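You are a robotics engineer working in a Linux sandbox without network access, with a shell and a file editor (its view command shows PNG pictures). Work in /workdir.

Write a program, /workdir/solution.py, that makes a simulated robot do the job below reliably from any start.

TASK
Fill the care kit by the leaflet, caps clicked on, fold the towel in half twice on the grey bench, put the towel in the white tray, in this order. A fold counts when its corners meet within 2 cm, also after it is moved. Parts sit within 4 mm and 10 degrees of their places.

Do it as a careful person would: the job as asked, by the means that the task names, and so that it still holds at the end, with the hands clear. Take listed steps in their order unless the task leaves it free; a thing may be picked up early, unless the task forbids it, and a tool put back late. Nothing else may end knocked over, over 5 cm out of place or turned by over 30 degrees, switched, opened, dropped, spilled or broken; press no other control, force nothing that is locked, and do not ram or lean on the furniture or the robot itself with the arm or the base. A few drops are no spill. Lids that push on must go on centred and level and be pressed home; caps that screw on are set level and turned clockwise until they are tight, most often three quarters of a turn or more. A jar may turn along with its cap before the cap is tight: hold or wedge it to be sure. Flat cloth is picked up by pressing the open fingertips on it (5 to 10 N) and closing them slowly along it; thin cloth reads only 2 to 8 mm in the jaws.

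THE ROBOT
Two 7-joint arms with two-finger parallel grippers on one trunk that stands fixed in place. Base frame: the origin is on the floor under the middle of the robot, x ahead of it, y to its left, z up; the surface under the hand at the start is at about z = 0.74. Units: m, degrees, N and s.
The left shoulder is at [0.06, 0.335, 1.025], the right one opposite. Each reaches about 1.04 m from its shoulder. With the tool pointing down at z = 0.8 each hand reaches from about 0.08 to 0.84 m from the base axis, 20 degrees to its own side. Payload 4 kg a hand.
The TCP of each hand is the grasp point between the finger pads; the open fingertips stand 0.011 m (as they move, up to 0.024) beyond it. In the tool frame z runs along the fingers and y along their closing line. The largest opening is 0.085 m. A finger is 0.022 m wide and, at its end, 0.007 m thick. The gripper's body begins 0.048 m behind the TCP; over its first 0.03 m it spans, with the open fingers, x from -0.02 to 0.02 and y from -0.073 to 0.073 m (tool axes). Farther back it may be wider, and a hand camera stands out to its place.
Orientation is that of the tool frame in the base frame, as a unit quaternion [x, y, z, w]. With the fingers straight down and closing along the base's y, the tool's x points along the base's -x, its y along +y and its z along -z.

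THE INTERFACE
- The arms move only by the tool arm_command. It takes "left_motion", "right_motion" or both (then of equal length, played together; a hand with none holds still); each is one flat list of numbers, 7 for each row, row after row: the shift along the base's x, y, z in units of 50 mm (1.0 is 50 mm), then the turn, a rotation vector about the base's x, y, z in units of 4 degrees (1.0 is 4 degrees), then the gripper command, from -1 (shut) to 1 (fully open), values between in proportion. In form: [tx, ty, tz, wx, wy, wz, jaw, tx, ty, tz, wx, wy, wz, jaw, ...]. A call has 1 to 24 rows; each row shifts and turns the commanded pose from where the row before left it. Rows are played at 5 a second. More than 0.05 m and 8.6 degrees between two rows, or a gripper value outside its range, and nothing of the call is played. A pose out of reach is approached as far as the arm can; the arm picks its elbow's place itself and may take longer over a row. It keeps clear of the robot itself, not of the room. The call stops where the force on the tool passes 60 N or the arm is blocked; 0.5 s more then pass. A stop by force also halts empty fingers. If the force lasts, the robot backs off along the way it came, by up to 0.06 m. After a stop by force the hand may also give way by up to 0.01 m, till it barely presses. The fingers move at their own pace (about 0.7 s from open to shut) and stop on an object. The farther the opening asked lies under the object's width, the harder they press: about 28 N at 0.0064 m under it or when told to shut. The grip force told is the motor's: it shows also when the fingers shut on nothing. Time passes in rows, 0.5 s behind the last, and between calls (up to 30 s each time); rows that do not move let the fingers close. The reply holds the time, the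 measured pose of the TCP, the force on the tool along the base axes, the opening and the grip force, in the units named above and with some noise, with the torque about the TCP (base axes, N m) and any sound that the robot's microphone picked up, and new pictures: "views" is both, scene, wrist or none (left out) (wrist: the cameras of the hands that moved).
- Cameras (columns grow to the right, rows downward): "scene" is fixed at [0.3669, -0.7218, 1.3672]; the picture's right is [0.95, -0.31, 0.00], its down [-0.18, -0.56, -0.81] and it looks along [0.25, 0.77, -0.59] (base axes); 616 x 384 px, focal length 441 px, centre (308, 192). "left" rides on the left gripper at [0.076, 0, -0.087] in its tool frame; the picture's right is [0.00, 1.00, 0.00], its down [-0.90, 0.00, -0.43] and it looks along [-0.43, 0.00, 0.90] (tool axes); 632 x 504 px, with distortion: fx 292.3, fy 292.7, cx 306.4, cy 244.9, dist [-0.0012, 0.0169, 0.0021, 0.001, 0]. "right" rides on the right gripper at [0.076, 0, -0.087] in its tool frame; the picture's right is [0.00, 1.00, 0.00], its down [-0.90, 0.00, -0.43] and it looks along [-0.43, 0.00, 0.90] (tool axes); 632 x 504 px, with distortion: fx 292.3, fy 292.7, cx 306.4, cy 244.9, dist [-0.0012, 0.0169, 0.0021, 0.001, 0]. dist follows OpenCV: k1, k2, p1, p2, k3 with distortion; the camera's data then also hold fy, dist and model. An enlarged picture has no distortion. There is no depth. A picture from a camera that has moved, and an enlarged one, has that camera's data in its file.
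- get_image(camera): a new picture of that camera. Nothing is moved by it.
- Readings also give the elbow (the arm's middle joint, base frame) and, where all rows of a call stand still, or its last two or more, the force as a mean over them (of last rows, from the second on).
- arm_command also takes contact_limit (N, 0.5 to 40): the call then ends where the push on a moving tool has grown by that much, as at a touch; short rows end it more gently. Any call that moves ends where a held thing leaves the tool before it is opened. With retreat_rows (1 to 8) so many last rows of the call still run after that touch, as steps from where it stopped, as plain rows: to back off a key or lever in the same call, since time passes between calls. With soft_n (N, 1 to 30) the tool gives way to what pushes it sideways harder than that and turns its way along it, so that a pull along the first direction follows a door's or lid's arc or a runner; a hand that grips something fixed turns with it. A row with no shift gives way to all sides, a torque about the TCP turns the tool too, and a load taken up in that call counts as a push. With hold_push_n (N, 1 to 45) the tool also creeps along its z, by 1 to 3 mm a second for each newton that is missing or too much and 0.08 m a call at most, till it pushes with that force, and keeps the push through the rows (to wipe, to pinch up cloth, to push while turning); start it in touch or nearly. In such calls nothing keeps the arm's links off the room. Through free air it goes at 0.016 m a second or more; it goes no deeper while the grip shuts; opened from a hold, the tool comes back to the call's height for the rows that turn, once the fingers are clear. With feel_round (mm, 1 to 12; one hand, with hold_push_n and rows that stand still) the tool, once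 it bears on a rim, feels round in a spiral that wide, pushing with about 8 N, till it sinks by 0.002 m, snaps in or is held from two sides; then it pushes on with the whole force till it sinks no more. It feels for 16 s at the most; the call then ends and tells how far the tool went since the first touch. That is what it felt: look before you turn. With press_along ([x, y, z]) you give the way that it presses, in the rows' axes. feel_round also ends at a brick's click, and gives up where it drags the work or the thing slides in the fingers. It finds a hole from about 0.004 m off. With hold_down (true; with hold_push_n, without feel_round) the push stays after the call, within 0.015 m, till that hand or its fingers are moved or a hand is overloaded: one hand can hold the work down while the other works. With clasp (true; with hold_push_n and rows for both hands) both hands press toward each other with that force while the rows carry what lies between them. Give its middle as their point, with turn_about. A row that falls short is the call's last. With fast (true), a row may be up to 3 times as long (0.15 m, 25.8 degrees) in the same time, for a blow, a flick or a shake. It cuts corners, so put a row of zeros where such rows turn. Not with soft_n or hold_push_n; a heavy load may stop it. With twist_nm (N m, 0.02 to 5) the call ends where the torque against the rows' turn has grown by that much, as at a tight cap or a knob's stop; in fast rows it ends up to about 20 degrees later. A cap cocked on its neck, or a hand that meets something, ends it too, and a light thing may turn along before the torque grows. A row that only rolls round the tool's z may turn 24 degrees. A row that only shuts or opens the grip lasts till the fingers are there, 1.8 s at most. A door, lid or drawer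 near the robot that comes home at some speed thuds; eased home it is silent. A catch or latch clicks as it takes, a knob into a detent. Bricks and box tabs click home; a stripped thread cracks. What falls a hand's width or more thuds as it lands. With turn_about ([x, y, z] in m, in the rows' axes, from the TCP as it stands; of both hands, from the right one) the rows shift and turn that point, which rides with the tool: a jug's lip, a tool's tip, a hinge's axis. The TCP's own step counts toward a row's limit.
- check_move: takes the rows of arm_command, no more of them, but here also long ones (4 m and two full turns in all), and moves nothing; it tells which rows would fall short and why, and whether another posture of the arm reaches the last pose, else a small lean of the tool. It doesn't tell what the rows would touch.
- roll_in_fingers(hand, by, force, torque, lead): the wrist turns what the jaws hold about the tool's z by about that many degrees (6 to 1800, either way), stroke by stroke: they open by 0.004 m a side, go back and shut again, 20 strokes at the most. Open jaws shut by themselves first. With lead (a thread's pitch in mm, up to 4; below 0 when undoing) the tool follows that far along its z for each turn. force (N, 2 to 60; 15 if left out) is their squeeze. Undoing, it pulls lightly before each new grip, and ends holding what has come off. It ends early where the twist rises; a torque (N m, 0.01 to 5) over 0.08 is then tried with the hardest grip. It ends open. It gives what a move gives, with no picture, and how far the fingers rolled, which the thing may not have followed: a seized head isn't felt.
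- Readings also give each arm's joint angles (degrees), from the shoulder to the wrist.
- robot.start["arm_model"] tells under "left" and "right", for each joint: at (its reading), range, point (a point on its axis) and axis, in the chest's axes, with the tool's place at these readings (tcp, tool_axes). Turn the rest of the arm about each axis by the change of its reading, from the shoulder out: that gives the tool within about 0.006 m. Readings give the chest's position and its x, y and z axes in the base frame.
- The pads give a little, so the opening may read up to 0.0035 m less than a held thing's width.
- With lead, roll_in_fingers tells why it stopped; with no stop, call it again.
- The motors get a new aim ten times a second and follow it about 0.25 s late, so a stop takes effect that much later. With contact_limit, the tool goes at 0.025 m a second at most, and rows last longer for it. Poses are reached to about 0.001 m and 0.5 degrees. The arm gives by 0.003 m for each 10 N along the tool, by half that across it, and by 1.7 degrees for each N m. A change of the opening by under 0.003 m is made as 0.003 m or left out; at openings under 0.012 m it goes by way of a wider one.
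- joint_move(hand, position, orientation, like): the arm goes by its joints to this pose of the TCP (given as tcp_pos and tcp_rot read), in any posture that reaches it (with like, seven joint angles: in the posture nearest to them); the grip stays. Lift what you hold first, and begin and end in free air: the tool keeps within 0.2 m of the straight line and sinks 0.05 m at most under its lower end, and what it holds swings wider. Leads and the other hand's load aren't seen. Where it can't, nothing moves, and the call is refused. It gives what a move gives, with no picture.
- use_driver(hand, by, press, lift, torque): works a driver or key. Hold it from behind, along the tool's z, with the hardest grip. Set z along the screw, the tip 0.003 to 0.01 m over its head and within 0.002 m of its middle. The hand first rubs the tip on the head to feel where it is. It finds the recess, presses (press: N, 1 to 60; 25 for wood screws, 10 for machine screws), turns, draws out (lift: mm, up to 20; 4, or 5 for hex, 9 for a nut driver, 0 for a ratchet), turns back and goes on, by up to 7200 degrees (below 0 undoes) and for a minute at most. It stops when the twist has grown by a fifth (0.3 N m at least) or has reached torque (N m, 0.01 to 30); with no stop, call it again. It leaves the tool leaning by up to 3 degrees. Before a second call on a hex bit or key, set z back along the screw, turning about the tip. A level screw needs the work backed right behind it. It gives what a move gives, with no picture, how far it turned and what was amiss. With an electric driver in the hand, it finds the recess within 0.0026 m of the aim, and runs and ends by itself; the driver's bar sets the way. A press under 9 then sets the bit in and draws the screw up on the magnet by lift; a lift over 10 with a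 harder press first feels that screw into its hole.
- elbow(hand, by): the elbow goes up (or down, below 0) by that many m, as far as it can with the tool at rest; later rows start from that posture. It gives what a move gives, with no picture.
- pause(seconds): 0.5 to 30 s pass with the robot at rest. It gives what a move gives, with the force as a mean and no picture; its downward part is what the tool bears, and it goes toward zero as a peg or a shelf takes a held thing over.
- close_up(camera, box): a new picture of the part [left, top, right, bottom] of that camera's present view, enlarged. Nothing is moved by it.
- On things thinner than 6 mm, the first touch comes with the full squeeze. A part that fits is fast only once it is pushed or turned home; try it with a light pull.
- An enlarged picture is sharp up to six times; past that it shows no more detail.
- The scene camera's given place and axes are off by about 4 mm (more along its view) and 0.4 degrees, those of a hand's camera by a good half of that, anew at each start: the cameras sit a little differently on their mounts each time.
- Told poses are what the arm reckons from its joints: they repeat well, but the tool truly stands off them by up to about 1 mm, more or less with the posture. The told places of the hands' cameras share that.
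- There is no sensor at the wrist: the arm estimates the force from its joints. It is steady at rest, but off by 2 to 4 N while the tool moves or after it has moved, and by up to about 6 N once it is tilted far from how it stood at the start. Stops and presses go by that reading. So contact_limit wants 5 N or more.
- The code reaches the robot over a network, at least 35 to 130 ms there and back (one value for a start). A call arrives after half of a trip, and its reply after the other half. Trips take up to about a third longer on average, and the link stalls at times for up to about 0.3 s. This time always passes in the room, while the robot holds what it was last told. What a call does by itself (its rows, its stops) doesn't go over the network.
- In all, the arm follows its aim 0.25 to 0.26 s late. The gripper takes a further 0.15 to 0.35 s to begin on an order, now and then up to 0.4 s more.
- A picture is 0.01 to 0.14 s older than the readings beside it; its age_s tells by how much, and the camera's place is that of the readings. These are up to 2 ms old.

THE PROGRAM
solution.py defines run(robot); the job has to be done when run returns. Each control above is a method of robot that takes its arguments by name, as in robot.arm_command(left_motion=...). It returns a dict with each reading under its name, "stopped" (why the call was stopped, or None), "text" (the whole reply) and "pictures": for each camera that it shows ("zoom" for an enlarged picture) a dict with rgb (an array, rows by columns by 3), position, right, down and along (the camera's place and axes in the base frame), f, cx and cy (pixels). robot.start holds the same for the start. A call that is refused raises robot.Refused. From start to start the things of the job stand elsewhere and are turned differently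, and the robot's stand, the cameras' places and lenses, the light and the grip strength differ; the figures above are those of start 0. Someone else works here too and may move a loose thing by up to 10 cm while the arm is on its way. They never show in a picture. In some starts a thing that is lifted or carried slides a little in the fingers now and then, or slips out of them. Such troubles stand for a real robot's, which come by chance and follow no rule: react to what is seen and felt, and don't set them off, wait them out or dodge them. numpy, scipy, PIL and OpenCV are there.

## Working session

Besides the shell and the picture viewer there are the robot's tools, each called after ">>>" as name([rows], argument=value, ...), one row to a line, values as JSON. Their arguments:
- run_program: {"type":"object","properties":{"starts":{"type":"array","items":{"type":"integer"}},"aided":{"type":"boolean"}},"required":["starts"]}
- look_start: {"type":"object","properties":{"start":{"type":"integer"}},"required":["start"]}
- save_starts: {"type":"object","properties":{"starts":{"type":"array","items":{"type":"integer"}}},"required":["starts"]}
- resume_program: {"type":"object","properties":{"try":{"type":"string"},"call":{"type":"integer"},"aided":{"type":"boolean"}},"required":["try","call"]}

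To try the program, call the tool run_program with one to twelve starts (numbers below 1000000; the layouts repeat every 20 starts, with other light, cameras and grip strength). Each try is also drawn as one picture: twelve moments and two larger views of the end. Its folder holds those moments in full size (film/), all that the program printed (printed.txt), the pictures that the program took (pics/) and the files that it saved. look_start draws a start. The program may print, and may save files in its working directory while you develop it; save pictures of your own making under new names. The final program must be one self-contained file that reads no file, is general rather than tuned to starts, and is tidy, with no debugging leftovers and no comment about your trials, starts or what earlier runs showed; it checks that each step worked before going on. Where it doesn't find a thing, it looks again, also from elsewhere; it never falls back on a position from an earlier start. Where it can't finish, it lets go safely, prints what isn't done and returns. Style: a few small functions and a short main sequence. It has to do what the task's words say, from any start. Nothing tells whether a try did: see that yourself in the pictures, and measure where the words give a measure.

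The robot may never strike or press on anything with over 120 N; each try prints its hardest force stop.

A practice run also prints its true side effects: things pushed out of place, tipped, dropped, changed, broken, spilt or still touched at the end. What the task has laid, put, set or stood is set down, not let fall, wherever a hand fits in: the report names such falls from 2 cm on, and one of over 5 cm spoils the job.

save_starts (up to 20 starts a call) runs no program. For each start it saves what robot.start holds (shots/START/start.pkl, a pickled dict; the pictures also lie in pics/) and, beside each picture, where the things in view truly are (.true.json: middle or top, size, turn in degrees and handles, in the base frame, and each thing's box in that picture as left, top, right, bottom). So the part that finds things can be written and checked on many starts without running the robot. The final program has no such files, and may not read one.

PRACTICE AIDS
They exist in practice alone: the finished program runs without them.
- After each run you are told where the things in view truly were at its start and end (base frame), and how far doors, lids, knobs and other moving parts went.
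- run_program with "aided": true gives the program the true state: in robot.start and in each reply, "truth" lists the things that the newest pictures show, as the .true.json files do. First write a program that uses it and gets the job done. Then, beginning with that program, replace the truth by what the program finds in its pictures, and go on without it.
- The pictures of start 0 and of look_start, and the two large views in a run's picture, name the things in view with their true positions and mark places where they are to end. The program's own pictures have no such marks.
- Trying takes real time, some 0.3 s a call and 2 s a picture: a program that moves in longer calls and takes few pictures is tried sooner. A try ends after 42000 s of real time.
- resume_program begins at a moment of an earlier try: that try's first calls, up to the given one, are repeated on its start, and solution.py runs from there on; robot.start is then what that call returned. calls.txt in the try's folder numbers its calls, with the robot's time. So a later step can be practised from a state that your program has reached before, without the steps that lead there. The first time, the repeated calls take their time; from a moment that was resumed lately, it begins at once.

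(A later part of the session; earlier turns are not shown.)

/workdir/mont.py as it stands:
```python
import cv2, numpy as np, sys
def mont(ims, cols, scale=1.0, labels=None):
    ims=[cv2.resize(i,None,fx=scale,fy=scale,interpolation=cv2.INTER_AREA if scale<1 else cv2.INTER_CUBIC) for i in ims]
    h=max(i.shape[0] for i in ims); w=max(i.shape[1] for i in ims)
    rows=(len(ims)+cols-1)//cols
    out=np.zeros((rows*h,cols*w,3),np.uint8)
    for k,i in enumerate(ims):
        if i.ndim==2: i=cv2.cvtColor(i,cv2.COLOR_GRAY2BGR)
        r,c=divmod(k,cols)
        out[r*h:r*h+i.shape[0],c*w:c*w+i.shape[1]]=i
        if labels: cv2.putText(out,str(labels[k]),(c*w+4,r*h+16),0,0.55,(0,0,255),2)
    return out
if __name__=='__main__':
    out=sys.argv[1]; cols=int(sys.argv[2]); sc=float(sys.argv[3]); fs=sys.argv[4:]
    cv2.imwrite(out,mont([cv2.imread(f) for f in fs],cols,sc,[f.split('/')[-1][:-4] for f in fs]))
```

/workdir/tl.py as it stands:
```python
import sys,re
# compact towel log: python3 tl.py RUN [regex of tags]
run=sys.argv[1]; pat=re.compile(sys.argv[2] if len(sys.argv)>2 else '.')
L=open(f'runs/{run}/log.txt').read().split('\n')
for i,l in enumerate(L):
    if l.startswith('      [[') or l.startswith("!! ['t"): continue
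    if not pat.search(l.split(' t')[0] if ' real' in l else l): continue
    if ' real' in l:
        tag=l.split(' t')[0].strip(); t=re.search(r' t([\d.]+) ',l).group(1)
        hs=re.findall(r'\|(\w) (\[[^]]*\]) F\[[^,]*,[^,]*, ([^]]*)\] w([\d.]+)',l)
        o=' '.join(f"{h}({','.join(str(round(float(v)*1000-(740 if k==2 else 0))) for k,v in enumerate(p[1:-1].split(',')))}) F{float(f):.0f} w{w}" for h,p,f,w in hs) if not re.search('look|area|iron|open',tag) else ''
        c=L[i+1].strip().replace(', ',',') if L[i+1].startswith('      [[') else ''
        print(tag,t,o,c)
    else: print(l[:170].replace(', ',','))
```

```bash
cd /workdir; for s in 0 1 2 5 6 18; do echo "== $s"; python3 tl.py 040_start$s 'look|FOLD|SPOILT|FAILED|REFUSED|!!|span|open\?|CYCLE|lifted' | cut -c1-190; done
```

```text
== 0
CYCLE 0
look area 0.0241 6.8  [[695,95,2],[683,203,1],[529,182,1],[552,93,1]] 0.29 0.833
lifted 19.5 l(431,282,325) F0 w2.9 r(432,161,326) F1 w2.9 [[463,251,95],[432,334,222],[379,175,282],[455,158,167]] 0.14 1.068
span 0.128
look area 0.0352 36.6  [[467,307,2],[582,348,20],[590,156,5],[522,122,5]] 0.42 0.786
open? 0.0352 [192.0,239.0,148.0,141.0] [0.89,0.81,0.0,0.36]
lifted 56.0 l(432,303,325) F-0 w2.6 r(432,139,325) F-2 w2.6 [[419,324,274],[433,331,69],[427,85,77],[422,125,274]] 0.21 1.056
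span 0.256
look area 0.0709 74.2  [[602,369,8],[412,352,6],[425,59,5],[610,77,5]] 0.82 0.755
open? 0.0709 [290.0,297.0,235.0,231.0] [0.93,0.96,0.73,0.45]
lifted 87.5 l(433,351,325) F0 w1.9 r(431,93,324) F-3 w1.9 [[421,371,31],[433,352,324],[420,79,285],[428,76,41]] 0.15 1.064
span 0.275
look area 0.0866 105.6  [[374,360,1],[670,366,7],[689,77,1],[393,65,2]] 1.0 0.754
open? 0.0866 [295.0,288.0,295.0,293.0] [0.75,0.81,0.24,0.88]
SPOILT a corner was missed
CYCLE 1
look area 0.0866 123.1  [[383,355,1],[675,370,1],[710,86,1],[416,60,2]] 1.0 0.754
lifted 137.4 l(430,354,324) F0 w2.6 r(432,92,322) F-2 w2.9 [[429,368,301],[452,343,34],[460,55,50],[425,77,285]] 0.15 1.053
span 0.275
look area 0.0861 154.7  [[664,371,15],[382,340,8],[396,49,2],[688,75,1]] 1.0 0.755
open? 0.0861 [292.0,296.0,286.0,289.0] [0.81,0.88,0.66,0.96]
SPOILT a corner was missed
== 1
CYCLE 0
look area 0.0231 8.2  [[596,22,2],[560,118,1],[413,60,2],[461,-16,1]] 0.29 0.838
lifted 21.0 l(332,237,325) F-1 w2.7 r(332,108,326) F-2 w3.2 [[357,217,69],[324,193,193],[284,196,221],[319,132,260]] 0.13 1.076
span 0.208
look area 0.0402 38.2  [[348,160,3],[473,265,1],[488,178,3],[531,115,18]] 0.47 0.766
open? 0.0402 [169.0,232.0,119.0,257.0] [0.0,0.87,0.0,0.21]
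lifted 62.0 l(332,280,324) F1 w4.8 r(333,64,324) F-2 w2.4 [[318,40,280],[293,211,260],[351,168,291],[349,144,79]] 0.2 1.064
span 0.288
look area 0.0422 79.9  [[558,24,1],[491,274,17],[578,210,1],[384,168,1]] 0.5 0.765
open? 0.0422 [112.0,292.0,190.0,247.0] [0.0,0.86,0.06,0.37]
lifted 92.3 l(331,280,325) F-0 w2.4 r(332,63,324) F-0 w2.4 [[375,126,67],[288,224,271],[342,281,185],[331,42,306]] 0.19 1.076
span 0.283
look area 0.0426 110.1  [[360,145,1],[596,222,12],[437,259,3],[594,36,14]] 0.5 0.767
open? 0.0426 [268.0,277.0,73.0,259.0] [0.02,0.38,0.0,0.0]
lifted 129.4 l(332,282,324) F-0 w2.4 r(334,60,325) F-1 w2.0 [[320,38,285],[377,279,211],[279,189,242],[358,136,81]] 0.18 1.064
span 0.273
look area 0.0294 147.3  [[569,36,1],[519,286,1],[523,203,17],[399,182,12]] 0.36 0.773
open? 0.0294 [237.0,225.0,88.0,222.0] [0.07,0.0,0.0,0.39]
!! stopped in row 4 (right hand): the held thing left the tool; the commanded pose is now the measured one {'left': [0.332,0.27,1.065,90.0,-0.0,-4.219,0.0],'right'
lifted 160.3 l(430,210,90) F-0 w2.4 r(576,77,90) F-0 w0.0 [[508,39,1],[514,283,2],[501,206,18],[428,212,92]] 0.31 0.832
look area 0.0249 177.5  [[482,324,1],[470,167,17],[345,235,25],[562,300,8]] 0.3 0.779
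open? 0.0249 [146.0,140.0,144.0,210.0] [0.72,0.21,0.07,0.0]
lifted 197.8 l(332,234,325) F-1 w4.4 r(334,110,324) F-1 w2.7 [[405,209,219],[334,112,315],[302,242,295],[353,113,127]] 0.15 1.076
span 0.127
look area 0.0149 216.6  [[523,126,1],[586,102,24],[542,249,44],[440,147,20]] 0.19 0.798
open? 0.0149 [179.0,37.0,163.0,169.0] [0.0,0.0,0.37,0.0]
lifted 231.3 l(332,228,324) F-1 w4.4 r(331,115,324) F-0 w2.7 [[339,105,196],[305,108,259],[312,236,291],[327,171,132]] 0.12 1.069
span 0.148
look area 0.0169 250.9  [[464,96,4],[524,116,31],[547,258,17],[425,180,1]] 0.21 0.785
open? 0.0169 [89.0,196.0,195.0,112.0] [0.0,0.1,0.03,0.22]
lifted 270.5 l(332,248,327) F0 w0.0 r(333,97,325) F-2 w8.0 [[319,60,164],[317,159,209],[374,64,78],[266,116,81]] 0.15 1.066
FAILED the towel could not be spread out
== 2
CYCLE 0
look area 0.0223 8.1  [[620,-6,4],[615,103,1],[460,92,2],[479,2,1]] 0.28 0.84
lifted 20.2 l(382,173,327) F1 w5.3 r(381,67,326) F-4 w2.4 [[428,183,87],[387,180,207],[349,107,201],[347,73,163]] 0.13 1.058
span 0.132
look area 0.0343 37.4  [[421,185,1],[529,230,3],[519,112,6],[480,46,3]] 0.41 0.785
open? 0.0343 [151.0,244.0,162.0,152.0] [0.55,0.8,0.98,0.52]
lifted 54.7 l(383,191,326) F1 w4.1 r(381,52,325) F-3 w1.5 [[383,34,274],[370,149,293],[419,160,67],[359,76,39]] 0.12 1.06
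span 0.183
look area 0.0580 72.2  [[654,5,9],[609,173,5],[444,218,1],[365,72,1]] 0.69 0.772
open? 0.058 [215.0,232.0,221.0,289.0] [0.36,0.75,0.02,0.19]
!! stopped in row 5 (right hand): the held thing left the tool; the commanded pose is now the measured one {'left': [0.382,0.211,1.065,270.0,-0.0,-7.537,0.0],'righ
lifted 82.3 l(441,246,120) F1 w3.6 r(404,65,120) F-2 w0.0 [[623,27,10],[582,196,10],[434,207,94],[351,144,1]] 0.52 0.857
look area 0.0274 96.2  [[474,163,1],[439,241,1],[605,175,15],[545,132,1]] 0.34 0.778
open? 0.0274 [87.0,161.0,210.0,178.0] [0.06,0.0,0.02,0.33]
lifted 113.9 l(384,212,324) F1 w2.4 r(384,31,325) F-2 w5.3 [[393,66,292],[327,143,165],[396,176,223],[412,59,103]] 0.17 1.062
span 0.268
look area 0.0422 132.6  [[615,11,1],[465,194,6],[560,210,1],[407,111,1]] 0.51 0.766
open? 0.0422 [182.0,293.0,117.0,249.0] [0.0,0.95,0.11,0.09]
lifted 145.0 l(384,231,323) F2 w4.4 r(383,11,325) F-2 w2.4 [[410,69,71],[364,87,293],[380,183,281],[378,-5,289]] 0.13 1.072
span 0.24
look area 0.0368 161.1  [[393,99,2],[544,221,1],[617,199,25],[610,2,1]] 0.44 0.774
open? 0.0368 [281.0,241.0,39.0,249.0] [0.1,0.79,0.0,0.0]
lifted 179.7 l(380,242,324) F1 w3.2 r(382,0,325) F-1 w2.4 [[377,-25,279],[391,172,206],[377,206,321],[434,121,154]] 0.19 1.066
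span 0.286
look area 0.0231 196.7  [[595,-39,3],[532,177,3],[607,223,12],[517,120,17]] 0.29 0.771
open? 0.0231 [329.0,309.0,32.0,35.0] [0.01,0.06,0.01,0.05]
lifted 210.0 l(380,193,324) F0 w3.2 r(382,50,323) F-2 w2.4 [[381,28,299],[361,35,83],[371,196,47],[379,190,325]] 0.13 1.065
span 0.174
look area 0.0491 229.0  [[604,9,12],[417,7,1],[382,200,14],[586,183,31]] 0.6 0.78
open? 0.0491 [233.0,212.0,235.0,196.0] [0.61,0.78,0.45,0.0]
lifted 247.7 l(383,218,326) F-1 w2.4 r(383,26,324) F-3 w2.4 [[411,1,62],[376,10,272],[361,183,302],[410,162,102]] 0.16 1.057
span 0.231
FAILED the towel could not be spread out
== 5
CYCLE 0
look area 0.0230 8.4  [[577,-4,2],[542,95,1],[397,36,2],[442,-38,1]] 0.28 0.836
lifted 22.0 l(281,180,326) F0 w4.5 r(281,63,326) F-3 w3.9 [[265,154,58],[247,192,172],[259,128,227],[289,70,271]] 0.12 1.067
span 0.137
look area 0.0354 39.4  [[296,174,3],[403,201,23],[450,156,15],[494,59,1]] 0.42 0.786
open? 0.0354 [162.0,144.0,142.0,299.0] [0.0,0.75,0.0,0.0]
lifted 59.8 l(281,247,324) F1 w2.1 r(281,-3,325) F-1 w2.4 [[275,270,276],[274,155,77],[307,141,263],[268,12,203]] 0.17 1.058
span 0.269
look area 0.0406 77.2  [[515,269,2],[324,144,10],[511,127,1],[435,2,1]] 0.48 0.771
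open? 0.0406 [256.0,279.0,230.0,58.0] [0.95,0.47,0.39,0.0]
lifted 90.8 l(282,225,327) F2 w2.4 r(282,20,324) F-2 w2.7 [[329,195,107],[281,236,314],[333,78,168],[257,59,280]] 0.21 1.065
span 0.299
look area 0.0366 110.4  [[328,108,4],[555,267,17],[411,37,16],[516,25,14]] 0.44 0.778
open? 0.0366 [244.0,256.0,278.0,77.0] [0.6,0.17,0.0,0.0]
lifted 128.5 l(281,224,327) F0 w2.4 r(282,20,323) F-1 w3.3 [[277,238,273],[321,181,81],[240,151,276],[281,48,295]] 0.18 1.062
span 0.228
look area 0.0271 147.1  [[498,248,1],[340,135,7],[500,164,10],[518,27,21]] 0.32 0.78
open? 0.0271 [242.0,219.0,203.0,68.0] [0.01,0.5,0.0,0.0]
lifted 161.8 l(282,232,325) F-1 w2.4 r(283,12,323) F-1 w3.3 [[271,264,301],[286,168,73],[264,186,303],[292,43,323]] 0.16 1.064
span 0.232
!! fell short {'left': [0.427,0.06,1.092,270.0,0.0,9.0,0.085],'right': [0.427,-0.259,1.02,225.0,0.0,0.0,0.085]}
look area 0.0298 178.9  [[489,270,8],[318,136,5],[496,176,17],[535,21,26]] 0.35 0.787
open? 0.0298 [243.0,260.0,222.0,54.0] [0.12,0.03,0.15,0.08]
!! stopped in row 4 (left hand): the held thing left the tool; the commanded pose is now the measured one {'left': [0.282,0.219,1.065,270.0,-0.0,-4.726,0.0],'right
lifted 194.7 l(514,224,81) F2 w0.0 r(350,118,79) F-0 w3.3 [[465,265,1],[339,105,34],[485,177,20],[531,26,23]] 0.31 0.813
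!! fell short {'left': [0.427,0.06,1.092,270.0,0.0,9.0,0.085],'right': [0.427,-0.259,1.02,225.0,0.0,0.0,0.085]}
look area 0.0356 210.4  [[333,9,5],[558,-1,1],[385,-34,16],[375,84,3]] 0.42 0.773
open? 0.0356 [157.0,62.0,261.0,220.0] [0.76,0.81,0.0,0.0]
lifted 223.1 l(282,186,326) F2 w3.6 r(282,57,325) F-0 w2.4 [[282,44,304],[249,109,60],[239,163,38],[278,184,242]] 0.11 1.073
span 0.121
!! fell short {'left': [0.427,0.06,1.092,270.0,0.0,9.0,0.085],'right': [0.427,-0.259,1.02,225.0,0.0,0.0,0.085]}
look area 0.0405 240.3  [[567,39,16],[294,113,6],[306,220,1],[488,159,10]] 0.48 0.774
open? 0.0405 [119.0,129.0,293.0,280.0] [0.09,0.81,0.08,0.68]
lifted 258.3 l(282,168,325) F0 w6.3 r(282,74,326) F-2 w8.7 [[283,32,81],[275,80,270],[252,191,290],[350,131,151]] 0.1 1.07
span 0.137
FAILED the towel could not be spread out
== 6
CYCLE 0
look area 0.0232 6.9  [[609,171,4],[582,270,1],[433,236,2],[469,169,1]] 0.29 0.837
lifted 20.8 l(432,337,327) F0 w4.0 r(432,205,326) F-0 w2.5 [[430,310,85],[395,305,184],[445,273,214],[402,198,247]] 0.12 1.066
span 0.166
look area 0.0324 37.4  [[466,351,1],[505,349,15],[549,306,3],[573,169,10]] 0.39 0.779
open? 0.0324 [243.0,207.0,152.0,86.0] [0.0,0.05,0.0,0.23]
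lifted 53.6 l(433,367,324) F-2 w2.1 r(432,175,325) F-1 w8.4 [[318,297,118],[415,357,301],[399,248,194],[419,139,290]] 0.32 1.075
span 0.281
look area 0.0481 72.3  [[450,292,8],[618,418,6],[536,185,4],[630,67,10]] 0.57 0.766
open? 0.0481 [291.0,318.0,240.0,85.0] [0.5,0.27,0.34,0.14]
!! stopped in row 18 (left hand): the arm was blocked (arm near the other arm); the commanded pose is now the measured one {'left': [0.476,0.287,0.862,309.868,0.0,0.
lifted 87.3 l(432,396,325) F0 w3.2 r(433,146,324) F-1 w2.9 [[431,414,303],[464,391,53],[440,111,64],[420,140,282]] 0.12 1.057
span 0.263
look area 0.0731 104.7  [[637,424,14],[398,394,9],[415,106,5],[609,137,13]] 0.86 0.756
open? 0.0731 [288.0,293.0,253.0,233.0] [0.75,0.93,0.3,0.24]
!! stopped in row 5 (right hand): the held thing left the tool; the commanded pose is now the measured one {'left': [0.432,0.395,1.064,270.0,0.0,0.0,0.0],'right': 
lifted 116.9 l(441,386,138) F-0 w2.5 r(450,133,135) F-1 w0.0 [[596,456,14],[432,402,101],[374,150,2],[575,169,12]] 0.71 0.868
look area 0.0281 132.9  [[413,458,10],[623,420,11],[427,400,1],[478,322,9]] 0.35 0.786
open? 0.0281 [157.0,113.0,240.0,192.0] [0.01,0.49,0.02,0.0]
lifted 145.3 l(432,311,325) F-1 w2.5 r(431,230,325) F-1 w3.6 [[347,317,191],[463,353,107],[419,322,292],[428,260,216]] 0.15 1.059
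span 0.075
look area 0.0361 162.1  [[344,295,16],[409,368,1],[630,330,19],[506,202,9]] 0.44 0.772
open? 0.0361 [102.0,103.0,245.0,327.0] [0.48,0.0,0.5,0.03]
!! fell short {'left': [0.418,0.325,0.862,156.604,0.0,0.0,0.044],'right': [0.625,0.235,0.861,156.604,41.3,-17.869,0.044]}
!! fell short {'left': [0.413,0.328,0.798,156.961,0.0,-0.0,0.044],'right': [0.617,0.242,0.798,156.961,41.411,-17.611,0.044]}
!! fell short {'left': [0.413,0.328,0.758,156.961,0.0,-0.0,0.044],'right': [0.617,0.242,0.758,156.961,41.411,-17.611,0.044]}
REFUSED row 1 steps farther than a row can; nothing moved
== 18
CYCLE 0
look area 0.0226 8.0  [[532,142,5],[509,238,1],[358,210,2],[391,128,1]] 0.29 0.841
lifted 20.5 l(331,334,328) F-2 w3.6 r(331,209,326) F1 w3.3 [[355,332,66],[325,349,181],[322,281,255],[284,235,288]] 0.12 1.086
span 0.15
!! fell short {'left': [0.583,0.351,0.769,270.0,-0.0,-11.261,0.06],'right': [0.583,0.192,0.769,270.0,0.0,11.261,0.06]}
!! fell short {'left': [0.586,0.351,0.868,270.326,-0.133,-10.389,0.06],'right': [0.584,0.192,0.859,270.163,0.771,11.663,0.06]}
look area 0.0349 38.5  [[347,339,6],[480,399,1],[512,301,38],[524,212,7]] 0.42 0.79
open? 0.0349 [111.0,171.0,161.0,290.0] [0.0,0.87,0.0,0.0]
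!! fell short {'left': [0.381,0.353,0.862,151.089,0.0,0.0,0.044],'right': [0.588,0.239,0.861,151.089,39.392,-21.755,0.044]}
!! fell short {'left': [0.383,0.357,0.798,150.198,0.0,0.0,0.044],'right': [0.587,0.24,0.798,150.198,39.049,-22.365,0.044]}
!! fell short {'left': [0.383,0.357,0.758,150.198,0.0,0.0,0.044],'right': [0.587,0.24,0.758,150.198,39.049,-22.365,0.044]}
REFUSED row 1 steps farther than a row can; nothing moved
```

```bash
cd /workdir && for s in 7 8 10 11 13 19; do echo "== $s"; python3 tl.py 040_start$s 'look|FOLD|SPOILT|FAILED|REFUSED|!!|span|CYCLE|END|carried|variant' | cut -c1-150; done; cat v1.py
```

```text
== 7
CYCLE 0
look area 0.0222 8.4  [[637,-41,5],[622,64,1],[468,40,2],[494,-46,1]] 0.28 0.841
span 0.141
look area 0.0281 38.2  [[486,122,1],[558,186,20],[584,83,18],[633,12,1]] 0.34 0.794
span 0.261
look area 0.0271 77.5  [[649,217,1],[547,111,10],[719,105,11],[609,0,6]] 0.33 0.774
span 0.268
look area 0.0327 109.3  [[461,103,3],[703,188,23],[588,45,1],[730,-8,1]] 0.41 0.771
span 0.281
look area 0.0270 141.7  [[674,211,9],[522,86,2],[635,91,4],[726,-47,1]] 0.33 0.771
span 0.265
look area 0.0288 174.9  [[814,161,8],[669,201,5],[831,-8,1],[701,-51,1]] 0.45 0.768
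span 0.298
look area 0.0426 212.0  [[663,145,1],[635,221,1],[559,-57,2],[608,-26,3]] 0.51 0.77
span 0.256
look area 0.0818 243.6  [[442,229,7],[718,216,21],[729,-76,1],[443,-66,3]] 0.98 0.761
SPOILT a corner was missed
CYCLE 1
look area 0.0828 261.7  [[451,239,7],[737,220,19],[735,-73,1],[445,-57,4]] 0.97 0.759
span 0.265
look area 0.0823 293.1  [[718,223,12],[427,204,1],[440,-93,3],[704,-60,32]] 0.98 0.772
FOLD1 316.1 l(512,10,353) F0 w85.3 r(499,-311,280) F0 w85.3 [[408,201,7],[432,202,1],[437,-95,1],[424,-94,4]] 0.52 0.756
!! fell short {'left': [0.459,-0.009,0.773,172.889,6.438,51.6,0.0]}
SPOILT fell short
== 8
CYCLE 0
look area 0.0220 8.5  [[505,-5,4],[477,84,1],[321,21,2],[375,-54,1]] 0.29 0.84
span 0.254
look area 0.0633 39.0  [[555,261,1],[299,188,5],[402,-88,1],[575,17,1]] 0.76 0.769
span 0.271
look area 0.0827 73.8  [[274,274,12],[554,271,15],[555,-28,16],[279,-17,1]] 0.98 0.756
FOLD1 94.9 l(351,60,351) F-1 w85.3 r(401,-261,278) F1 w85.3 [[274,277,5],[273,276,6],[256,-13,1],[275,-15,1]] 0.52 0.756
!! fell short {'left': [0.32,0.046,0.773,175.834,3.778,51.863,0.0]}
SPOILT fell short
!! fell short {'left': [0.32,0.153,0.8,177.683,0.457,16.899,0.0]}
CYCLE 1
look area 0.0260 125.7  [[270,106,3],[295,76,5],[273,40,4],[292,41,1]] 0.31 0.772
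!! fell short {'left': [0.29,0.196,0.759,270.114,1.348,-0.119,0.044],'right': [0.29,0.053,0.76,270.114,1.322,13.124,0.044]}
!! fell short {'left': [0.312,0.196,0.759,270.114,1.348,-0.119,0.0],'right': [0.312,0.053,0.759,270.114,1.322,13.124,0.0]}
!! fell short {'left': [0.312,0.196,0.759,270.114,1.348,-0.119,0.0],'right': [0.312,0.053,0.759,270.114,1.322,13.124,0.0]}
!! fell short {'left': [0.282,0.193,1.065,270.0,-0.0,-14.081,0.0],'right': [0.282,0.05,1.065,270.0,0.0,14.081,0.0]}
!! fell short {'left': [0.427,0.06,1.092,270.0,0.0,9.0,0.085],'right': [0.427,-0.259,1.02,225.0,0.0,0.0,0.085]}
look area 0.0326 152.7  [[248,44,1],[313,-11,2],[578,60,14],[363,36,1]] 0.41 0.776
span 0.181
!! fell short {'left': [0.427,0.06,1.092,270.0,0.0,9.0,0.085],'right': [0.427,-0.259,1.02,225.0,0.0,0.0,0.085]}
look area 0.0445 188.7  [[303,-100,9],[547,-36,8],[545,231,2],[505,20,1]] 0.55 0.761
!! fell short {'left': [0.552,0.04,0.862,207.39,0.0,0.0,0.044],'right': [0.321,-0.08,0.862,207.39,0.0,0.0,0.044]}
!! fell short {'left': [0.551,0.039,0.799,206.969,-0.611,1.202,0.044],'right': [0.319,-0.079,0.799,206.969,-0.611,1.202,0.044]}
!! fell short {'left': [0.551,0.039,0.759,206.969,-0.611,1.202,0.044],'right': [0.319,-0.079,0.759,206.969,-0.611,1.202,0.044]}
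REFUSED row 1 steps farther than a row can; nothing moved
== 10
CYCLE 0
look area 0.0224 8.5  [[502,-66,4],[443,29,1],[315,-55,1],[375,-122,1]] 0.28 0.84
span 0.266
look area 0.0654 39.0  [[530,249,7],[291,136,6],[404,-137,2],[459,11,1]] 0.78 0.76
!! stopped in row 6 (right hand): the held thing left the tool; the commanded pose is now the measured one {'left': [0.282,0.198,1.064,90.0,0.0,0.0,0.
look area 0.0285 67.6  [[293,180,27],[520,223,11],[303,201,1],[284,152,8]] 0.35 0.776
span 0.255
look area 0.0609 96.4  [[293,164,3],[546,219,29],[458,-47,3],[416,-60,1]] 0.72 0.769
span 0.276
look area 0.0693 130.4  [[527,214,21],[296,137,12],[371,-150,1],[496,-57,2]] 0.82 0.763
span 0.277
look area 0.0764 162.0  [[297,266,4],[538,225,28],[546,-67,13],[280,-28,2]] 0.9 0.768
span 0.267
look area 0.0799 194.6  [[313,263,4],[575,214,1],[560,-66,19],[285,-34,1]] 0.91 0.761
span 0.263
look area 0.0813 226.3  [[277,222,3],[569,202,1],[562,-86,7],[285,-76,2]] 0.96 0.754
SPOILT a corner was missed
CYCLE 1
look area 0.0823 247.4  [[282,202,3],[580,200,1],[586,-92,5],[312,-95,2]] 0.97 0.752
span 0.28
look area 0.0831 278.3  [[562,222,10],[266,202,1],[283,-95,8],[539,-59,23]] 0.97 0.763
span 0.273
look area 0.0820 310.8  [[273,230,8],[554,206,18],[555,-75,18],[285,-68,1]] 0.96 0.758
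span 0.279
!! fell short {'left': [0.427,0.01,1.092,270.0,0.0,9.0,0.085],'right': [0.427,-0.309,1.02,225.0,0.0,0.0,0.085]}
look area 0.0292 340.3  [[534,232,21],[354,210,1],[257,254,-105],[306,143,20]] 0.34 0.769
FAILED the towel shows no edge to take
== 11
CYCLE 0
look area 0.0225 8.5  [[445,-44,1],[458,54,1],[290,58,1],[308,-30,1]] 0.28 0.833
span 0.211
look area 0.0554 39.3  [[274,98,5],[468,237,1],[428,96,3],[484,-96,4]] 0.67 0.77
span 0.262
look area 0.0829 71.1  [[572,221,1],[296,215,14],[281,-72,4],[566,-69,5]] 0.99 0.754
FOLD1 92.8 l(351,12,352) F0 w85.3 r(400,-308,279) F1 w85.3 [[325,205,5],[308,211,14],[294,-76,3],[312,-76,21]] 0.46 0.761
!! fell short {'left': [0.337,0.009,0.775,177.439,2.01,44.955,0.0]}
SPOILT fell short
CYCLE 1
look area 0.0310 123.6  [[342,35,7],[278,226,1],[307,-3,2],[302,-5,17]] 0.37 0.771
span 0.21
look area 0.0336 157.1  [[354,29,11],[530,198,25],[560,-34,29],[582,-26,14]] 0.4 0.774
span 0.258
look area 0.0540 188.9  [[540,-69,1],[512,222,17],[362,250,5],[338,-37,1]] 0.65 0.766
span 0.26
look area 0.0771 218.3  [[278,-102,2],[262,196,1],[547,216,16],[517,-78,3]] 0.92 0.758
span 0.271
look area 0.0823 249.7  [[549,-79,15],[539,218,14],[263,222,6],[269,-74,1]] 0.99 0.755
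FOLD1 269.7 l(352,11,351) F-0 w85.3 r(401,-309,279) F1 w85.3 [[242,-65,1],[263,225,3],[266,224,3],[264,-73,1]] 0.52 0.756
!! fell short {'left': [0.308,0.009,0.778,180.321,-0.196,34.999,0.0]}
SPOILT fell short
!! fell short {'left': [0.308,0.107,0.8,179.885,0.466,7.91,0.0]}
== 13
CYCLE 0
look area 0.0242 8.1  [[625,-23,4],[596,74,1],[448,35,1],[487,-46,1]] 0.29 0.833
span 0.164
look area 0.0379 38.0  [[413,216,5],[569,262,17],[503,141,4],[579,31,14]] 0.45 0.785
span 0.277
look area 0.0401 77.8  [[586,270,4],[423,132,9],[601,126,1],[545,-3,2]] 0.47 0.766
look area 0.0340 101.1  [[398,7,1],[599,-13,13],[397,-49,1],[481,72,4]] 0.4 0.777
span 0.299
look area 0.0649 136.7  [[572,227,3],[633,-26,25],[421,-22,1],[447,270,1]] 0.76 0.765
span 0.276
look area 0.0859 169.1  [[347,273,1],[354,-14,15],[635,-23,15],[632,274,16]] 0.99 0.756
FOLD1 191.9 l(436,60,353) F-2 w85.3 r(436,-259,280) F-1 w84.8 [[348,275,1],[341,-14,13],[333,-8,17],[349,279,2]] 0.51 0.758
F2 variant 0
FOLD2 222.3 l(358,116,353) F-1 w84.8 r(421,-264,280) F-0 w84.8 [[346,47,12],[356,40,6],[341,48,1],[349,33,10]] 0.26 0.786
carry variant 1
carried 241.6 l(421,549,311) F-1 w84.8 r(453,184,244) F-1 w6.0 [[432,184,260],[442,179,219],[428,177,222],[433,180,234]] 0.12 1.0
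END 253.9 l(360,103,354) F-2 w84.8 r(422,-278,281) F-0 w85.3 [[338,69,16],[364,84,1],[345,69,1],[352,66,1]] 0.24 0.773
CYCLE 1
look area 0.0208 255.0  [[338,69,16],[364,84,1],[345,69,1],[352,66,1]] 0.24 0.773
span 0.09
!! fell short {'left': [0.616,0.174,0.77,270.0,-0.0,-18.0,0.06],'right': [0.616,0.069,0.77,270.0,0.0,18.0,0.06]}
!! fell short {'left': [0.618,0.174,0.868,270.328,0.052,-18.232,0.06],'right': [0.617,0.071,0.866,270.0,0.0,18.072,0.06]}
look area 0.0276 285.0  [[685,69,10],[492,222,1],[630,57,20],[643,50,20]] 0.32 0.776
span 0.179
look area 0.0294 322.0  [[436,122,1],[589,224,1],[564,-11,1],[530,6,1]] 0.34 0.781
span 0.187
look area 0.0488 356.2  [[607,5,11],[607,210,19],[414,120,1],[366,51,1]] 0.58 0.781
span 0.14
look area 0.0487 390.8  [[393,59,5],[421,277,2],[604,112,8],[582,35,1]] 0.57 0.768
span 0.249
look area 0.0724 419.0  [[599,-15,5],[628,220,16],[370,273,1],[372,-26,1]] 0.83 0.766
span 0.256
look area 0.0763 449.5  [[358,-20,1],[387,261,22],[585,258,9],[627,-24,14]] 0.89 0.762
span 0.258
look area 0.0736 478.2  [[605,-25,1],[599,241,21],[380,278,8],[383,-17,1]] 0.84 0.761
span 0.27
FAILED the towel could not be spread out
== 19
CYCLE 0
look area 0.0225 7.8  [[542,80,6],[562,176,1],[393,190,1],[406,98,1]] 0.29 0.833
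span 0.285
look area 0.0409 39.1  [[593,7,13],[395,108,1],[543,285,14],[470,211,2]] 0.49 0.77
span 0.26
look area 0.0314 76.3  [[386,128,1],[548,22,1],[547,255,4],[565,157,10]] 0.39 0.771
span 0.224
look area 0.0662 109.2  [[624,303,11],[622,90,14],[340,135,1],[334,307,4]] 0.79 0.757
span 0.196
look area 0.0672 138.5  [[318,261,1],[350,55,6],[612,115,15],[606,283,15]] 0.8 0.759
span 0.222
look area 0.0657 170.4  [[605,298,14],[610,98,23],[353,71,1],[319,242,3]] 0.78 0.774
span 0.2
look area 0.0671 201.2  [[315,284,1],[327,73,6],[593,111,17],[602,283,15]] 0.8 0.759
span 0.222
look area 0.0656 232.0  [[597,298,16],[595,81,20],[334,96,1],[317,271,2]] 0.78 0.76
span 0.209
FAILED the towel could not be spread out
from sol import *
from dev import *
from mont import mont
run=sys.argv[1]; n=int(sys.argv[2]); skip=int(sys.argv[3]); ims=[];lab=[]
for s in map(int,sys.argv[4:]):
    fs=sorted(glob.glob(f'runs/{run}_start{s}/pics/*_left.png')); bx,by=BENCH[s%20]; row=[]
    for f in fs[1:]:
        p=loadpic(f)
        if p['position'][2]<1.1 or (row and np.linalg.norm(p['position']-last)<1e-3 and int(f.split('/')[-1][:3])-k<2): continue
        last=p['position']; k=int(f.split('/')[-1][:3])
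        plan=Plan([bx-0.2,by+0.45],0.2,0.001,0.742); row.append((plan.draw(p,p['rgb'][:,:,::-1].copy()),f'{s}:{k}'))
    row=row[skip:][:n] if skip>=0 else row[-n:]
    row+=[(np.zeros((401,401,3),np.uint8),'')]*(n-len(row)); ims+=[r[0] for r in row]; lab+=[r[1] for r in row]
cv2.imwrite('viz/a.png',mont(ims,n,min(1,1500/401/n),lab))
```

```bash
cd /workdir && python3 v1.py 040 8 1 0 1 2 5 7 10 19 && python3 -c "
import cv2; print(cv2.imread('viz/a.png').shape)"
```

```text
(1316, 1504, 3)
```

View /workdir/viz/a.png

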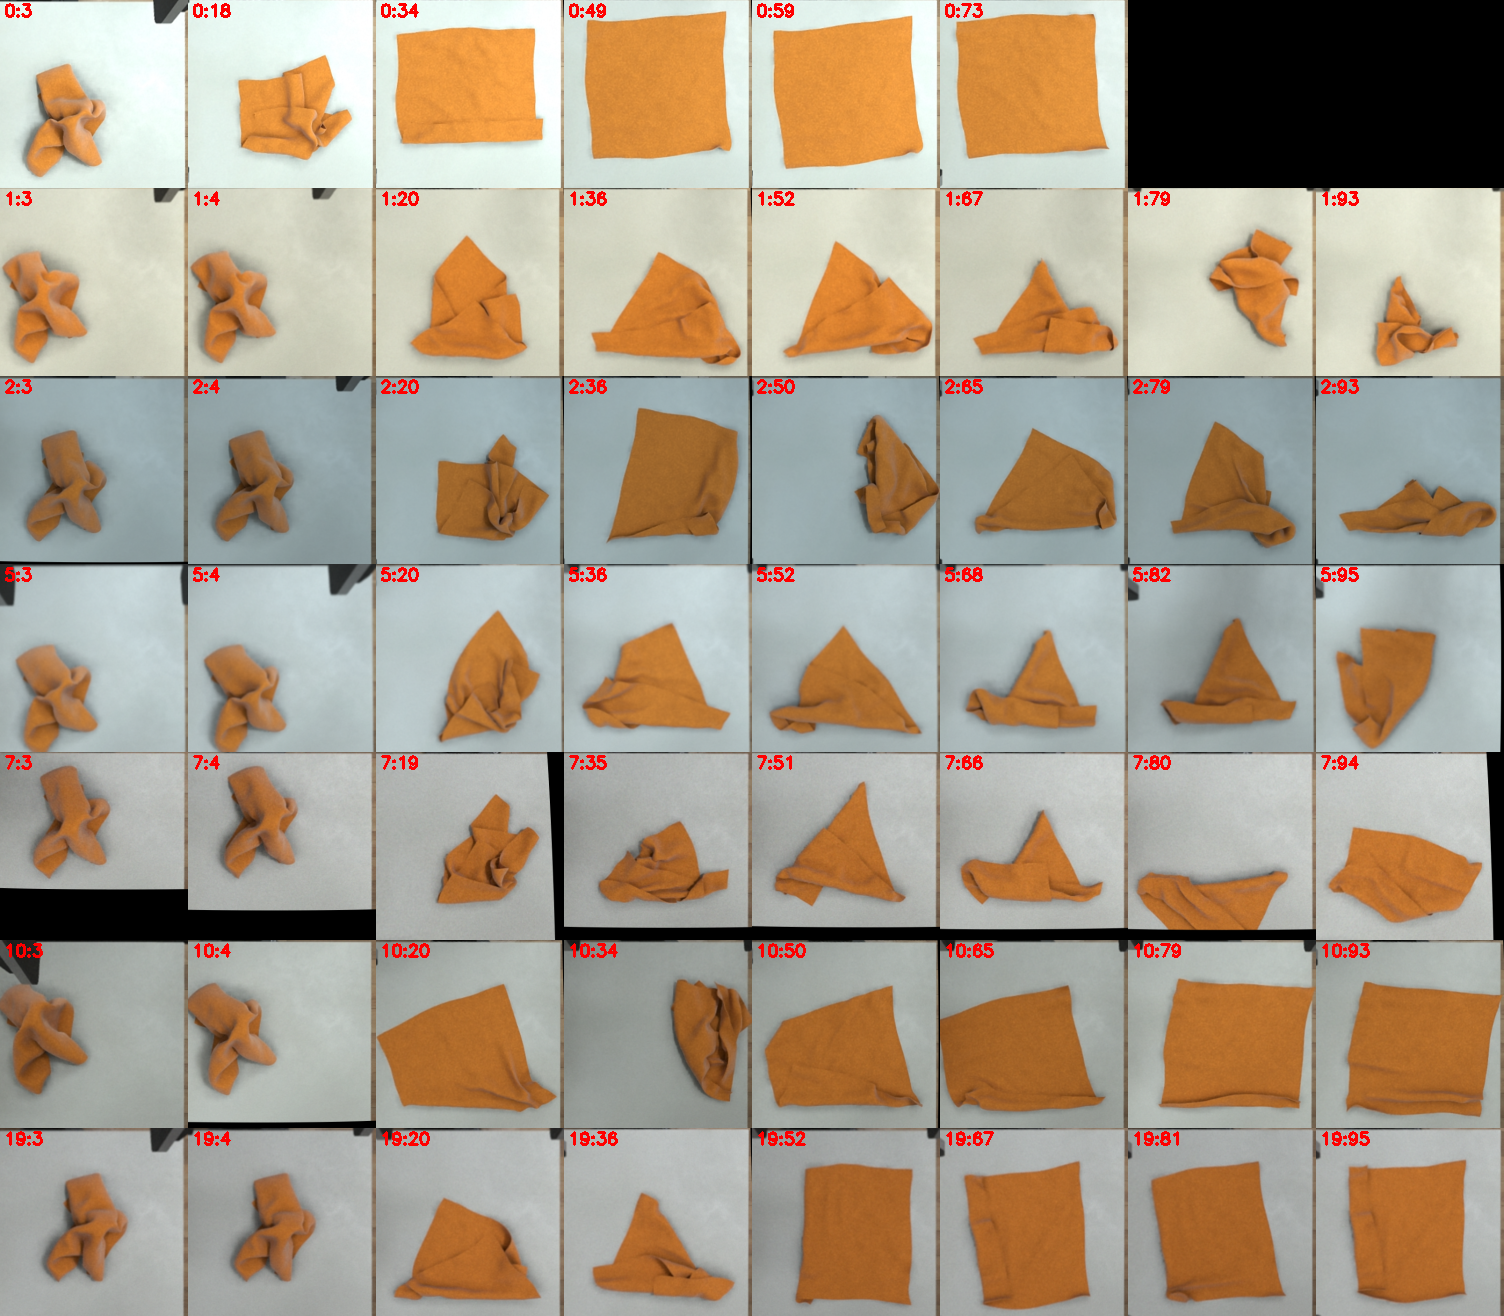

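```bash
cd /workdir && ls runs | sed 's/_start.*//' | uniq -c | tr '\n' ' '; ls -d runs/028* runs/03[0-3]*; for d in runs/028*; do echo == $d; python3 tl.py ${d#runs/} | cut -c1-170 | tail -12; done
```

```text
      1 002       1 003       1 004       1 005       3 006       1 007       1 008       6 009       6 010       2 011       4 012       4 013       8 014       8 015       2 016       4 017       6 018       6 019       1 020       1 021       1 022       1 023       1 024       1 025       1 026       1 027       1 028       1 029       1 030       1 031       1 032       1 033       6 034       1 035       1 036       1 037       1 038       1 039      12 040 runs/028_start8
runs/030_start1
runs/031_start1
runs/032_start8
runs/033_start8
== runs/028_start8
!! fell short {'left': [0.413,-0.049,1.085,45.0,9.899,9.899,0.0],'right': [0.527,-0.049,1.085,135.0,-9.899,9.899,0.0]}
lifted 123.9 l(408,-30,166) F2 w0.0 r(520,-3,182) F-0 w0.0 [[465,253,3],[453,250,8],[536,11,13],[521,23,3]] 0.47 0.786
!! fell short {'left': [0.37,-0.049,1.085,45.0,9.899,9.899,0.0],'right': [0.57,-0.049,1.085,135.0,-9.899,9.899,0.0]}
span 0.116
!! fell short {'left': [0.408,0.131,0.915,45.0,9.899,9.899,0.0],'right': [0.532,0.131,0.915,135.0,-9.899,9.899,0.0]}
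half 126.6 l(403,-33,194) F-1 w0.0 r(528,-12,213) F-0 w0.0 [[465,253,3],[453,250,8],[536,11,13],[521,23,3]] 0.47 0.786
   corner left []
back 134.4 l(328,312,76) F-0 w0.0 r(445,310,76) F-0 w0.0 [[465,253,3],[453,250,8],[536,11,13],[521,23,3]] 0.47 0.786
   corner left []
back 137.0 l(327,262,40) F1 w0.0 r(447,262,41) F2 w0.0 [[465,253,3],[453,250,8],[536,11,13],[521,23,3]] 0.47 0.786
off 143.4 l(327,262,77) F1 w50.0 r(447,262,77) F-0 w50.0 [[465,253,3],[453,250,8],[536,11,13],[521,23,3]] 0.47 0.786
fold2 150.0 l(400,65,354) F-0 w83.2 r(459,-315,279) F2 w85.3 [[465,253,3],[453,250,8],[536,11,13],[521,23,3]] 0.47 0.786
```

```bash
cd /workdir && cat exp_fold2.py | head -70; python3 - <<'E'
import json
for run,t0,t1 in(('040_start8',188,195),('040_start11',100,116),('040_start18',30,46),('040_start6',72,80)):
    for l in open(f'runs/{run}/joints.jsonl'):
        d=json.loads(l)
        if t0<d['t']<t1 and (d['stop'] or 'short' in str(d['text']) or 'reach' in str(d['text'])): print(run,d['t'],d['text'],[(d[h]['p'],d[h]['j']) for h in('left','right') if h in d])
E
```

```text
import sys; sys.path.insert(0,'/workdir')
import sol, dev, os
from sol import *
dev.install(sol)
def pop():
    if 'runs/' not in os.getcwd(): return sys.argv[2]
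    q=open('/workdir/queue.txt').read().split(); open('/workdir/queue.txt','w').write('\n'.join(q[1:])); return q[0]
def C(tw): return np.array(dev.truth(tw.arms.reply,'towel')['own_corners'])[:,:2]
def tp(h,xy,up,yaw,lean=(0,0),op=0.):
    p=within_reach(h,touch_pose(xy,up,yaw,np.array(lean,float),op)); return touch_pose(xy,up,yaw,p[4:6],op)
def jaws(tw,specs,a,b,n=7):
    arms=tw.arms; paths={}
    for h,(inw,sh) in specs.items():
        p=arms.pose[h]; op=a+(b-a)*np.clip(np.arange(-1,n+2)/n,0,1); side=rotation(p).apply([1,0,0])
        paths[h]=[changed(p,at_height(np.array(inw)*sh*(a-last)/2,finger_length(last)-finger_length(a))+0.0006*(k%2)*side,opening=now) for k,(last,now) in enumerate(zip(op,op[1:]))]
    arms.play(paths)
def grab(tw,S,Y,L,inw,bite,F,sh,th):
    arms=tw.arms
    P={h:tp(h,S[h],th-0.001-0.0003*F,Y[h],L[h],bite) for h in S}
    arms.move({h:within_reach(h,changed(p,0.16*UP-0.03*at_height(unit(L[h]),0.)*(np.linalg.norm(L[h])>5))) for h,p in P.items()},{h:changed(p,0.05*UP) for h,p in P.items()},step=0.05,rest=2)
    free={h:arms.force(h)[2] for h in P}
    arms.move({h:changed(p,0.015*UP) for h,p in P.items()},P,step=0.02,rest=2); tw.note('down')
    arms.move({h:changed(p,np.clip((arms.force(h)[2]-free[h]-F)*0.0003,-0.003,0.006)*UP) for h,p in P.items()})
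    jaws(tw,{h:(inw,sh) for h in S},bite,0.); tw.note('shut')
def fold(tw,tips,on,edge,bottom,Y,lean,depth,bite,up,wide,land):
    arms=tw.arms; ax=unit(tips['left']-tips['right']); ax=across(on)*np.sign(across(on)@ax); d={h:unit(on+SIDE[h]*ax) for h in HANDS}
    L={h:-lean*d[h] for h in HANDS}; S={h:tips[h]-depth*d[h] for h in HANDS}
    grab(tw,S,Y,L,on,bite,7,0,0.)
    span=np.linalg.norm(S['left']-S['right'])
    def at(c,z,s): return {h:tp(h,c+SIDE[h]*ax*s/2,z,Y[h],L[h]) for h in HANDS}
    tw.glide({h:changed(p,0.05*UP) for h,p in arms.pose.items()},at(edge+on*0.03,0.32,span-0.006),speed=0.04); tw.note('lifted')
    arms.move(at(edge+on*0.03,0.32,span+0.08),step=0.005,contact_limit=5)
    ends=[p[:3]+finger_length(0.0)*rotation(p).apply(UP) for p in arms.pose.values()]; span=np.linalg.norm(ends[0]-ends[1])-0.004; dev.log('span',round(span,3))
    tw.glide(at(edge+on*0.03,0.30,span),at(edge-on*0.15,0.15,span),speed=0.02); tw.note('half')
    for back,z in((0.05,0.05),(0.0,up)):
        c=C(tw); E={h:bottom(c,h)-land*d[h]-back*on for h in HANDS}; m=(E['left']+E['right'])/2; v=E['left']-E['right']; v*=min(1,span/np.linalg.norm(v))
        tw.glide({h:tp(h,m+SIDE[h]*v/2,z,Y[h],L[h]) for h in HANDS},speed=0.015); tw.note('back')
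    for h in HANDS: arms.picture(h)
    jaws(tw,{h:(on,0) for h in HANDS},0.,wide,5)
    arms.move({h:changed(arms.pose[h],0.04*UP) for h in HANDS},step=0.02); tw.note('off')
    for h in HANDS: arms.picture(h)
    arms.move({h:within_reach(h,changed(arms.pose[h],0.12*UP+0.04*at_height(d[h],0.))) for h in HANDS},step=0.04)
def run(robot):
  try:
    arms=Arms(robot); dev.watch(robot,arms); tw=Towel(arms,[0.39,0.11]); v=pop(); dev.log(v); tw.note('start')
    depth,bite,up,wide,land=[float(a)/1000 for a in v.split(',')]; X=np.array([1.,0]); Y=np.array([0,1.]); c=C(tw)
    far=np.argsort(c[:,0])[2:]; near=np.argsort(c[:,0])[:2]; far=far[np.argsort(-c[far,1])]; near=near[np.argsort(-c[near,1])]
    top=dict(zip(HANDS,far)); bot=dict(zip(HANDS,near)); y=c[:,1].mean()
    fold(tw,{h:c[top[h]] for h in HANDS},X,np.array([0.53,y]),lambda c,h:c[bot[h]],{'left':225,'right':135},0,depth,bite,up,wide,land)
    pts,area=tw.look([0.46,y]); tw.note('fold1'); c=C(tw)
    M=pts[np.argmax(pts@[-1,-1])]; P=(c[top['right']]+c[bot['right']])/2; dev.log('M',M.round(3))
    def bottom(c,h):
        Q=(c[top['left']]+c[bot['left']])/2
        return Q if h=='right' else tw.seen_corner('left',Q-[0.145,0],unit([1,1]))
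    fold(tw,{'left':M,'right':P},-Y,np.array([0.47,y-0.13]),bottom,{'left':45,'right':135},14,depth+0.004,bite+0.008,up+0.006,wide,land+0.004)
    pts,area=tw.look([0.46,y-0.05]); tw.note('fold2')
  except robot.Refused as e: dev.log('REFUSED',e)
040_start6 76.6 ['t: 76.6', 'left_tcp_pos: [0.4595, 0.3101, 0.9454]'] [([0.4595, 0.3101, 0.9454], [40.3, 23.8, 50.8, 104.8, -19.6, 61.1, -111.2]), ([0.6483, 0.0669, 0.946], [51.8, 63.6, 0.8, 34.4, 43.5, 86.2, -104.8])]
```

```bash
cd /workdir && python3 tl.py 028_start8 | cut -c1-150 | head -14; for r in 032 033; do echo == $r; python3 tl.py ${r}_start8 'back|off|fold|start|,' | cut -c1-150 | head -12; done; python3 - <<'E'
import json
for run,t0,t1 in(('040_start8',188,192),('040_start11',108,116),('040_start18',30,44),('040_start5',176,180)):
    for l in open(f'runs/{run}/joints.jsonl'):
        d=json.loads(l)
        if t0<d['t']<t1: print(run,d['t'],[(d[h]['p'],d[h]['j']) for h in('left','right') if h in d])
E
grep -n -i -m5 "short\|clear" runs/040_start8/calls.txt | cut -c1-250; tail -3 runs/040_start8/calls.txt | cut -c1-250
```

```text
18,60,8,50,18
start 66.6 l(330,116,352) F2 w85.3 r(400,-265,279) F2 w85.3 [[520,246,1],[238,264,2],[243,-34,3],[525,-14,1]] 0.93 0.76
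down 72.1 l(507,233,19) F9 w62.1 r(513,0,20) F6 w61.3 [[521,250,1],[238,264,2],[243,-34,3],[526,-13,1]] 0.94 0.758
shut 81.4 l(508,233,25) F10 w1.9 r(513,-1,25) F8 w2.7 [[538,249,13],[255,262,2],[253,-39,1],[523,-10,5]] 0.85 0.77
lifted 84.5 l(559,230,343) F-1 w1.9 r(560,1,344) F-2 w2.7 [[590,246,332],[535,260,87],[563,1,53],[570,-8,323]] 0.16 1.087
span 0.238
half 90.6 l(380,236,174) F-0 w1.9 r(382,-5,174) F1 w2.7 [[411,251,162],[445,248,8],[512,13,13],[391,-15,154]] 0.41 0.918
back 94.4 l(383,236,74) F0 w1.9 r(450,24,74) F2 w2.7 [[414,252,62],[443,250,8],[512,13,13],[460,15,53]] 0.45 0.818
back 96.6 l(432,238,32) F0 w1.9 r(500,24,32) F1 w2.7 [[462,254,20],[454,249,9],[533,9,13],[510,15,12]] 0.46 0.787
off 101.6 l(431,239,70) F-1 w50.5 r(500,24,70) F1 w50.8 [[466,251,2],[454,249,8],[533,9,13],[518,22,3]] 0.46 0.786
fold1 106.6 l(399,117,352) F-0 w85.3 r(461,-267,281) F0 w85.3 [[466,251,2],[454,249,8],[533,9,13],[518,22,3]] 0.46 0.786
M [ 0.393 -0.032]
!! fell short {'left': [0.406,-0.019,0.805,45.0,9.899,9.899,0.068],'right': [0.513,0.028,0.805,135.0,-9.899,9.899,0.068]}
down 115.2 l(406,-20,19) F6 w68.3 r(513,29,19) F6 w69.1 [[465,252,3],[454,249,8],[533,9,13],[518,21,3]] 0.47 0.785
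== 032
20,0,60,0
off 95.6 l(531,227,94) F-0 w59.9 r(525,-26,95) F1 w59.7 [[557,255,8],[555,249,7],[553,-48,12],[543,-43,3]] 0.52 0.756
== 033
8,25,60,0
off 96.7 l(521,227,83) F0 w59.9 r(516,-27,83) F-0 w59.7 [[535,259,9],[536,249,12],[539,-48,13],[530,-41,3]] 0.52 0.755
040_start8 188.7 [([0.4432, 0.0815, 1.0589], [175.3, -45.2, 94.5, 76.2, 47.6, 103.4, -162.1]), ([0.4268, -0.2576, 1.0197], [19.4, 10.8, 9.8, 99.5, -1.5, 70.0, 35.7])]
040_start8 190.2 [([0.4889, 0.0739, 1.0201], [175.3, -55.9, 87.6, 74.5, 58.9, 104.7, -142.9]), ([0.367, -0.185, 0.9853], [29.8, 8.5, 5.1, 109.2, -0.5, 62.6, 12.9])]
040_start8 191.5 [([0.5133, 0.0615, 0.9324], [175.3, -63.8, 91.6, 78.8, 64.5, 96.4, -127.3]), ([0.3437, -0.1322, 0.8924], [36.6, 17.2, 2.9, 118.5, -1.9, 44.2, -0.3])]
040_start11 108.8 [([0.323, 0.2785, 0.7443], [-14.0, 55.8, 24.7, 131.6, -69.5, 61.6, 105.5])]
040_start11 110.8 [([0.3226, 0.2555, 0.7782], [-10.2, 49.5, 25.3, 134.8, -68.7, 61.8, 101.1])]
040_start11 112.5 [([0.323, 0.2726, 0.7764], [-12.3, 50.0, 26.1, 133.2, -66.3, 62.7, 101.1])]
040_start18 30.6 [([0.5843, 0.3522, 0.776], [-0.7, 48.2, 13.5, 88.7, -27.3, 49.0, -61.3]), ([0.5835, 0.192, 0.7706], [36.8, 72.6, -19.2, 33.9, 11.1, 67.6, 44.9])]
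040_start18 33.7 [([0.5856, 0.351, 0.7782], [-0.3, 48.1, 13.8, 88.2, -27.1, 49.8, -61.9]), ([0.5836, 0.1918, 0.7691], [36.5, 72.2, -19.2, 35.2, 11.1, 66.4, 44.8])]
040_start18 35.6 [([0.5818, 0.3517, 0.8592], [0.8, 40.5, 16.0, 85.9, -24.3, 59.1, -65.1]), ([0.5834, 0.1919, 0.859], [37.1, 66.9, -19.5, 30.5, 10.4, 75.7, 44.5])]
040_start18 38.5 [([0.4775, 0.2103, 1.0921], [37.3, 19.2, 22.9, 76.3, 1.3, 88.1, -105.5]), ([0.4774, -0.2505, 1.0205], [3.6, 17.8, -9.7, 90.3, 3.2, 72.0, 31.2])]
040_start18 42.9 [([0.3567, 0.3673, 0.9419], [5.9, 6.5, 14.9, 121.1, -2.3, 52.6, 39.0]), ([0.6081, 0.2001, 0.9461], [66.8, 61.7, 19.4, 42.1, 31.1, 66.7, -94.4])]
040_start18 43.9 [([0.362, 0.3649, 0.9053], [5.3, 11.3, 14.3, 124.1, -4.0, 45.2, 40.8]), ([0.6053, 0.2052, 0.9245], [66.4, 65.2, 19.0, 37.7, 30.0, 69.7, -94.2])]
040_start5 178.9 [([0.4392, 0.0832, 1.065], [175.3, -46.5, 91.0, 76.1, 49.3, 106.1, -164.1]), ([0.4335, -0.2426, 1.01], [12.0, 12.5, -0.7, 99.2, -0.3, 68.2, 24.5])]
72 190.2 s arm_command
73 191.5 s arm_command
74 192.6 s arm_command
```

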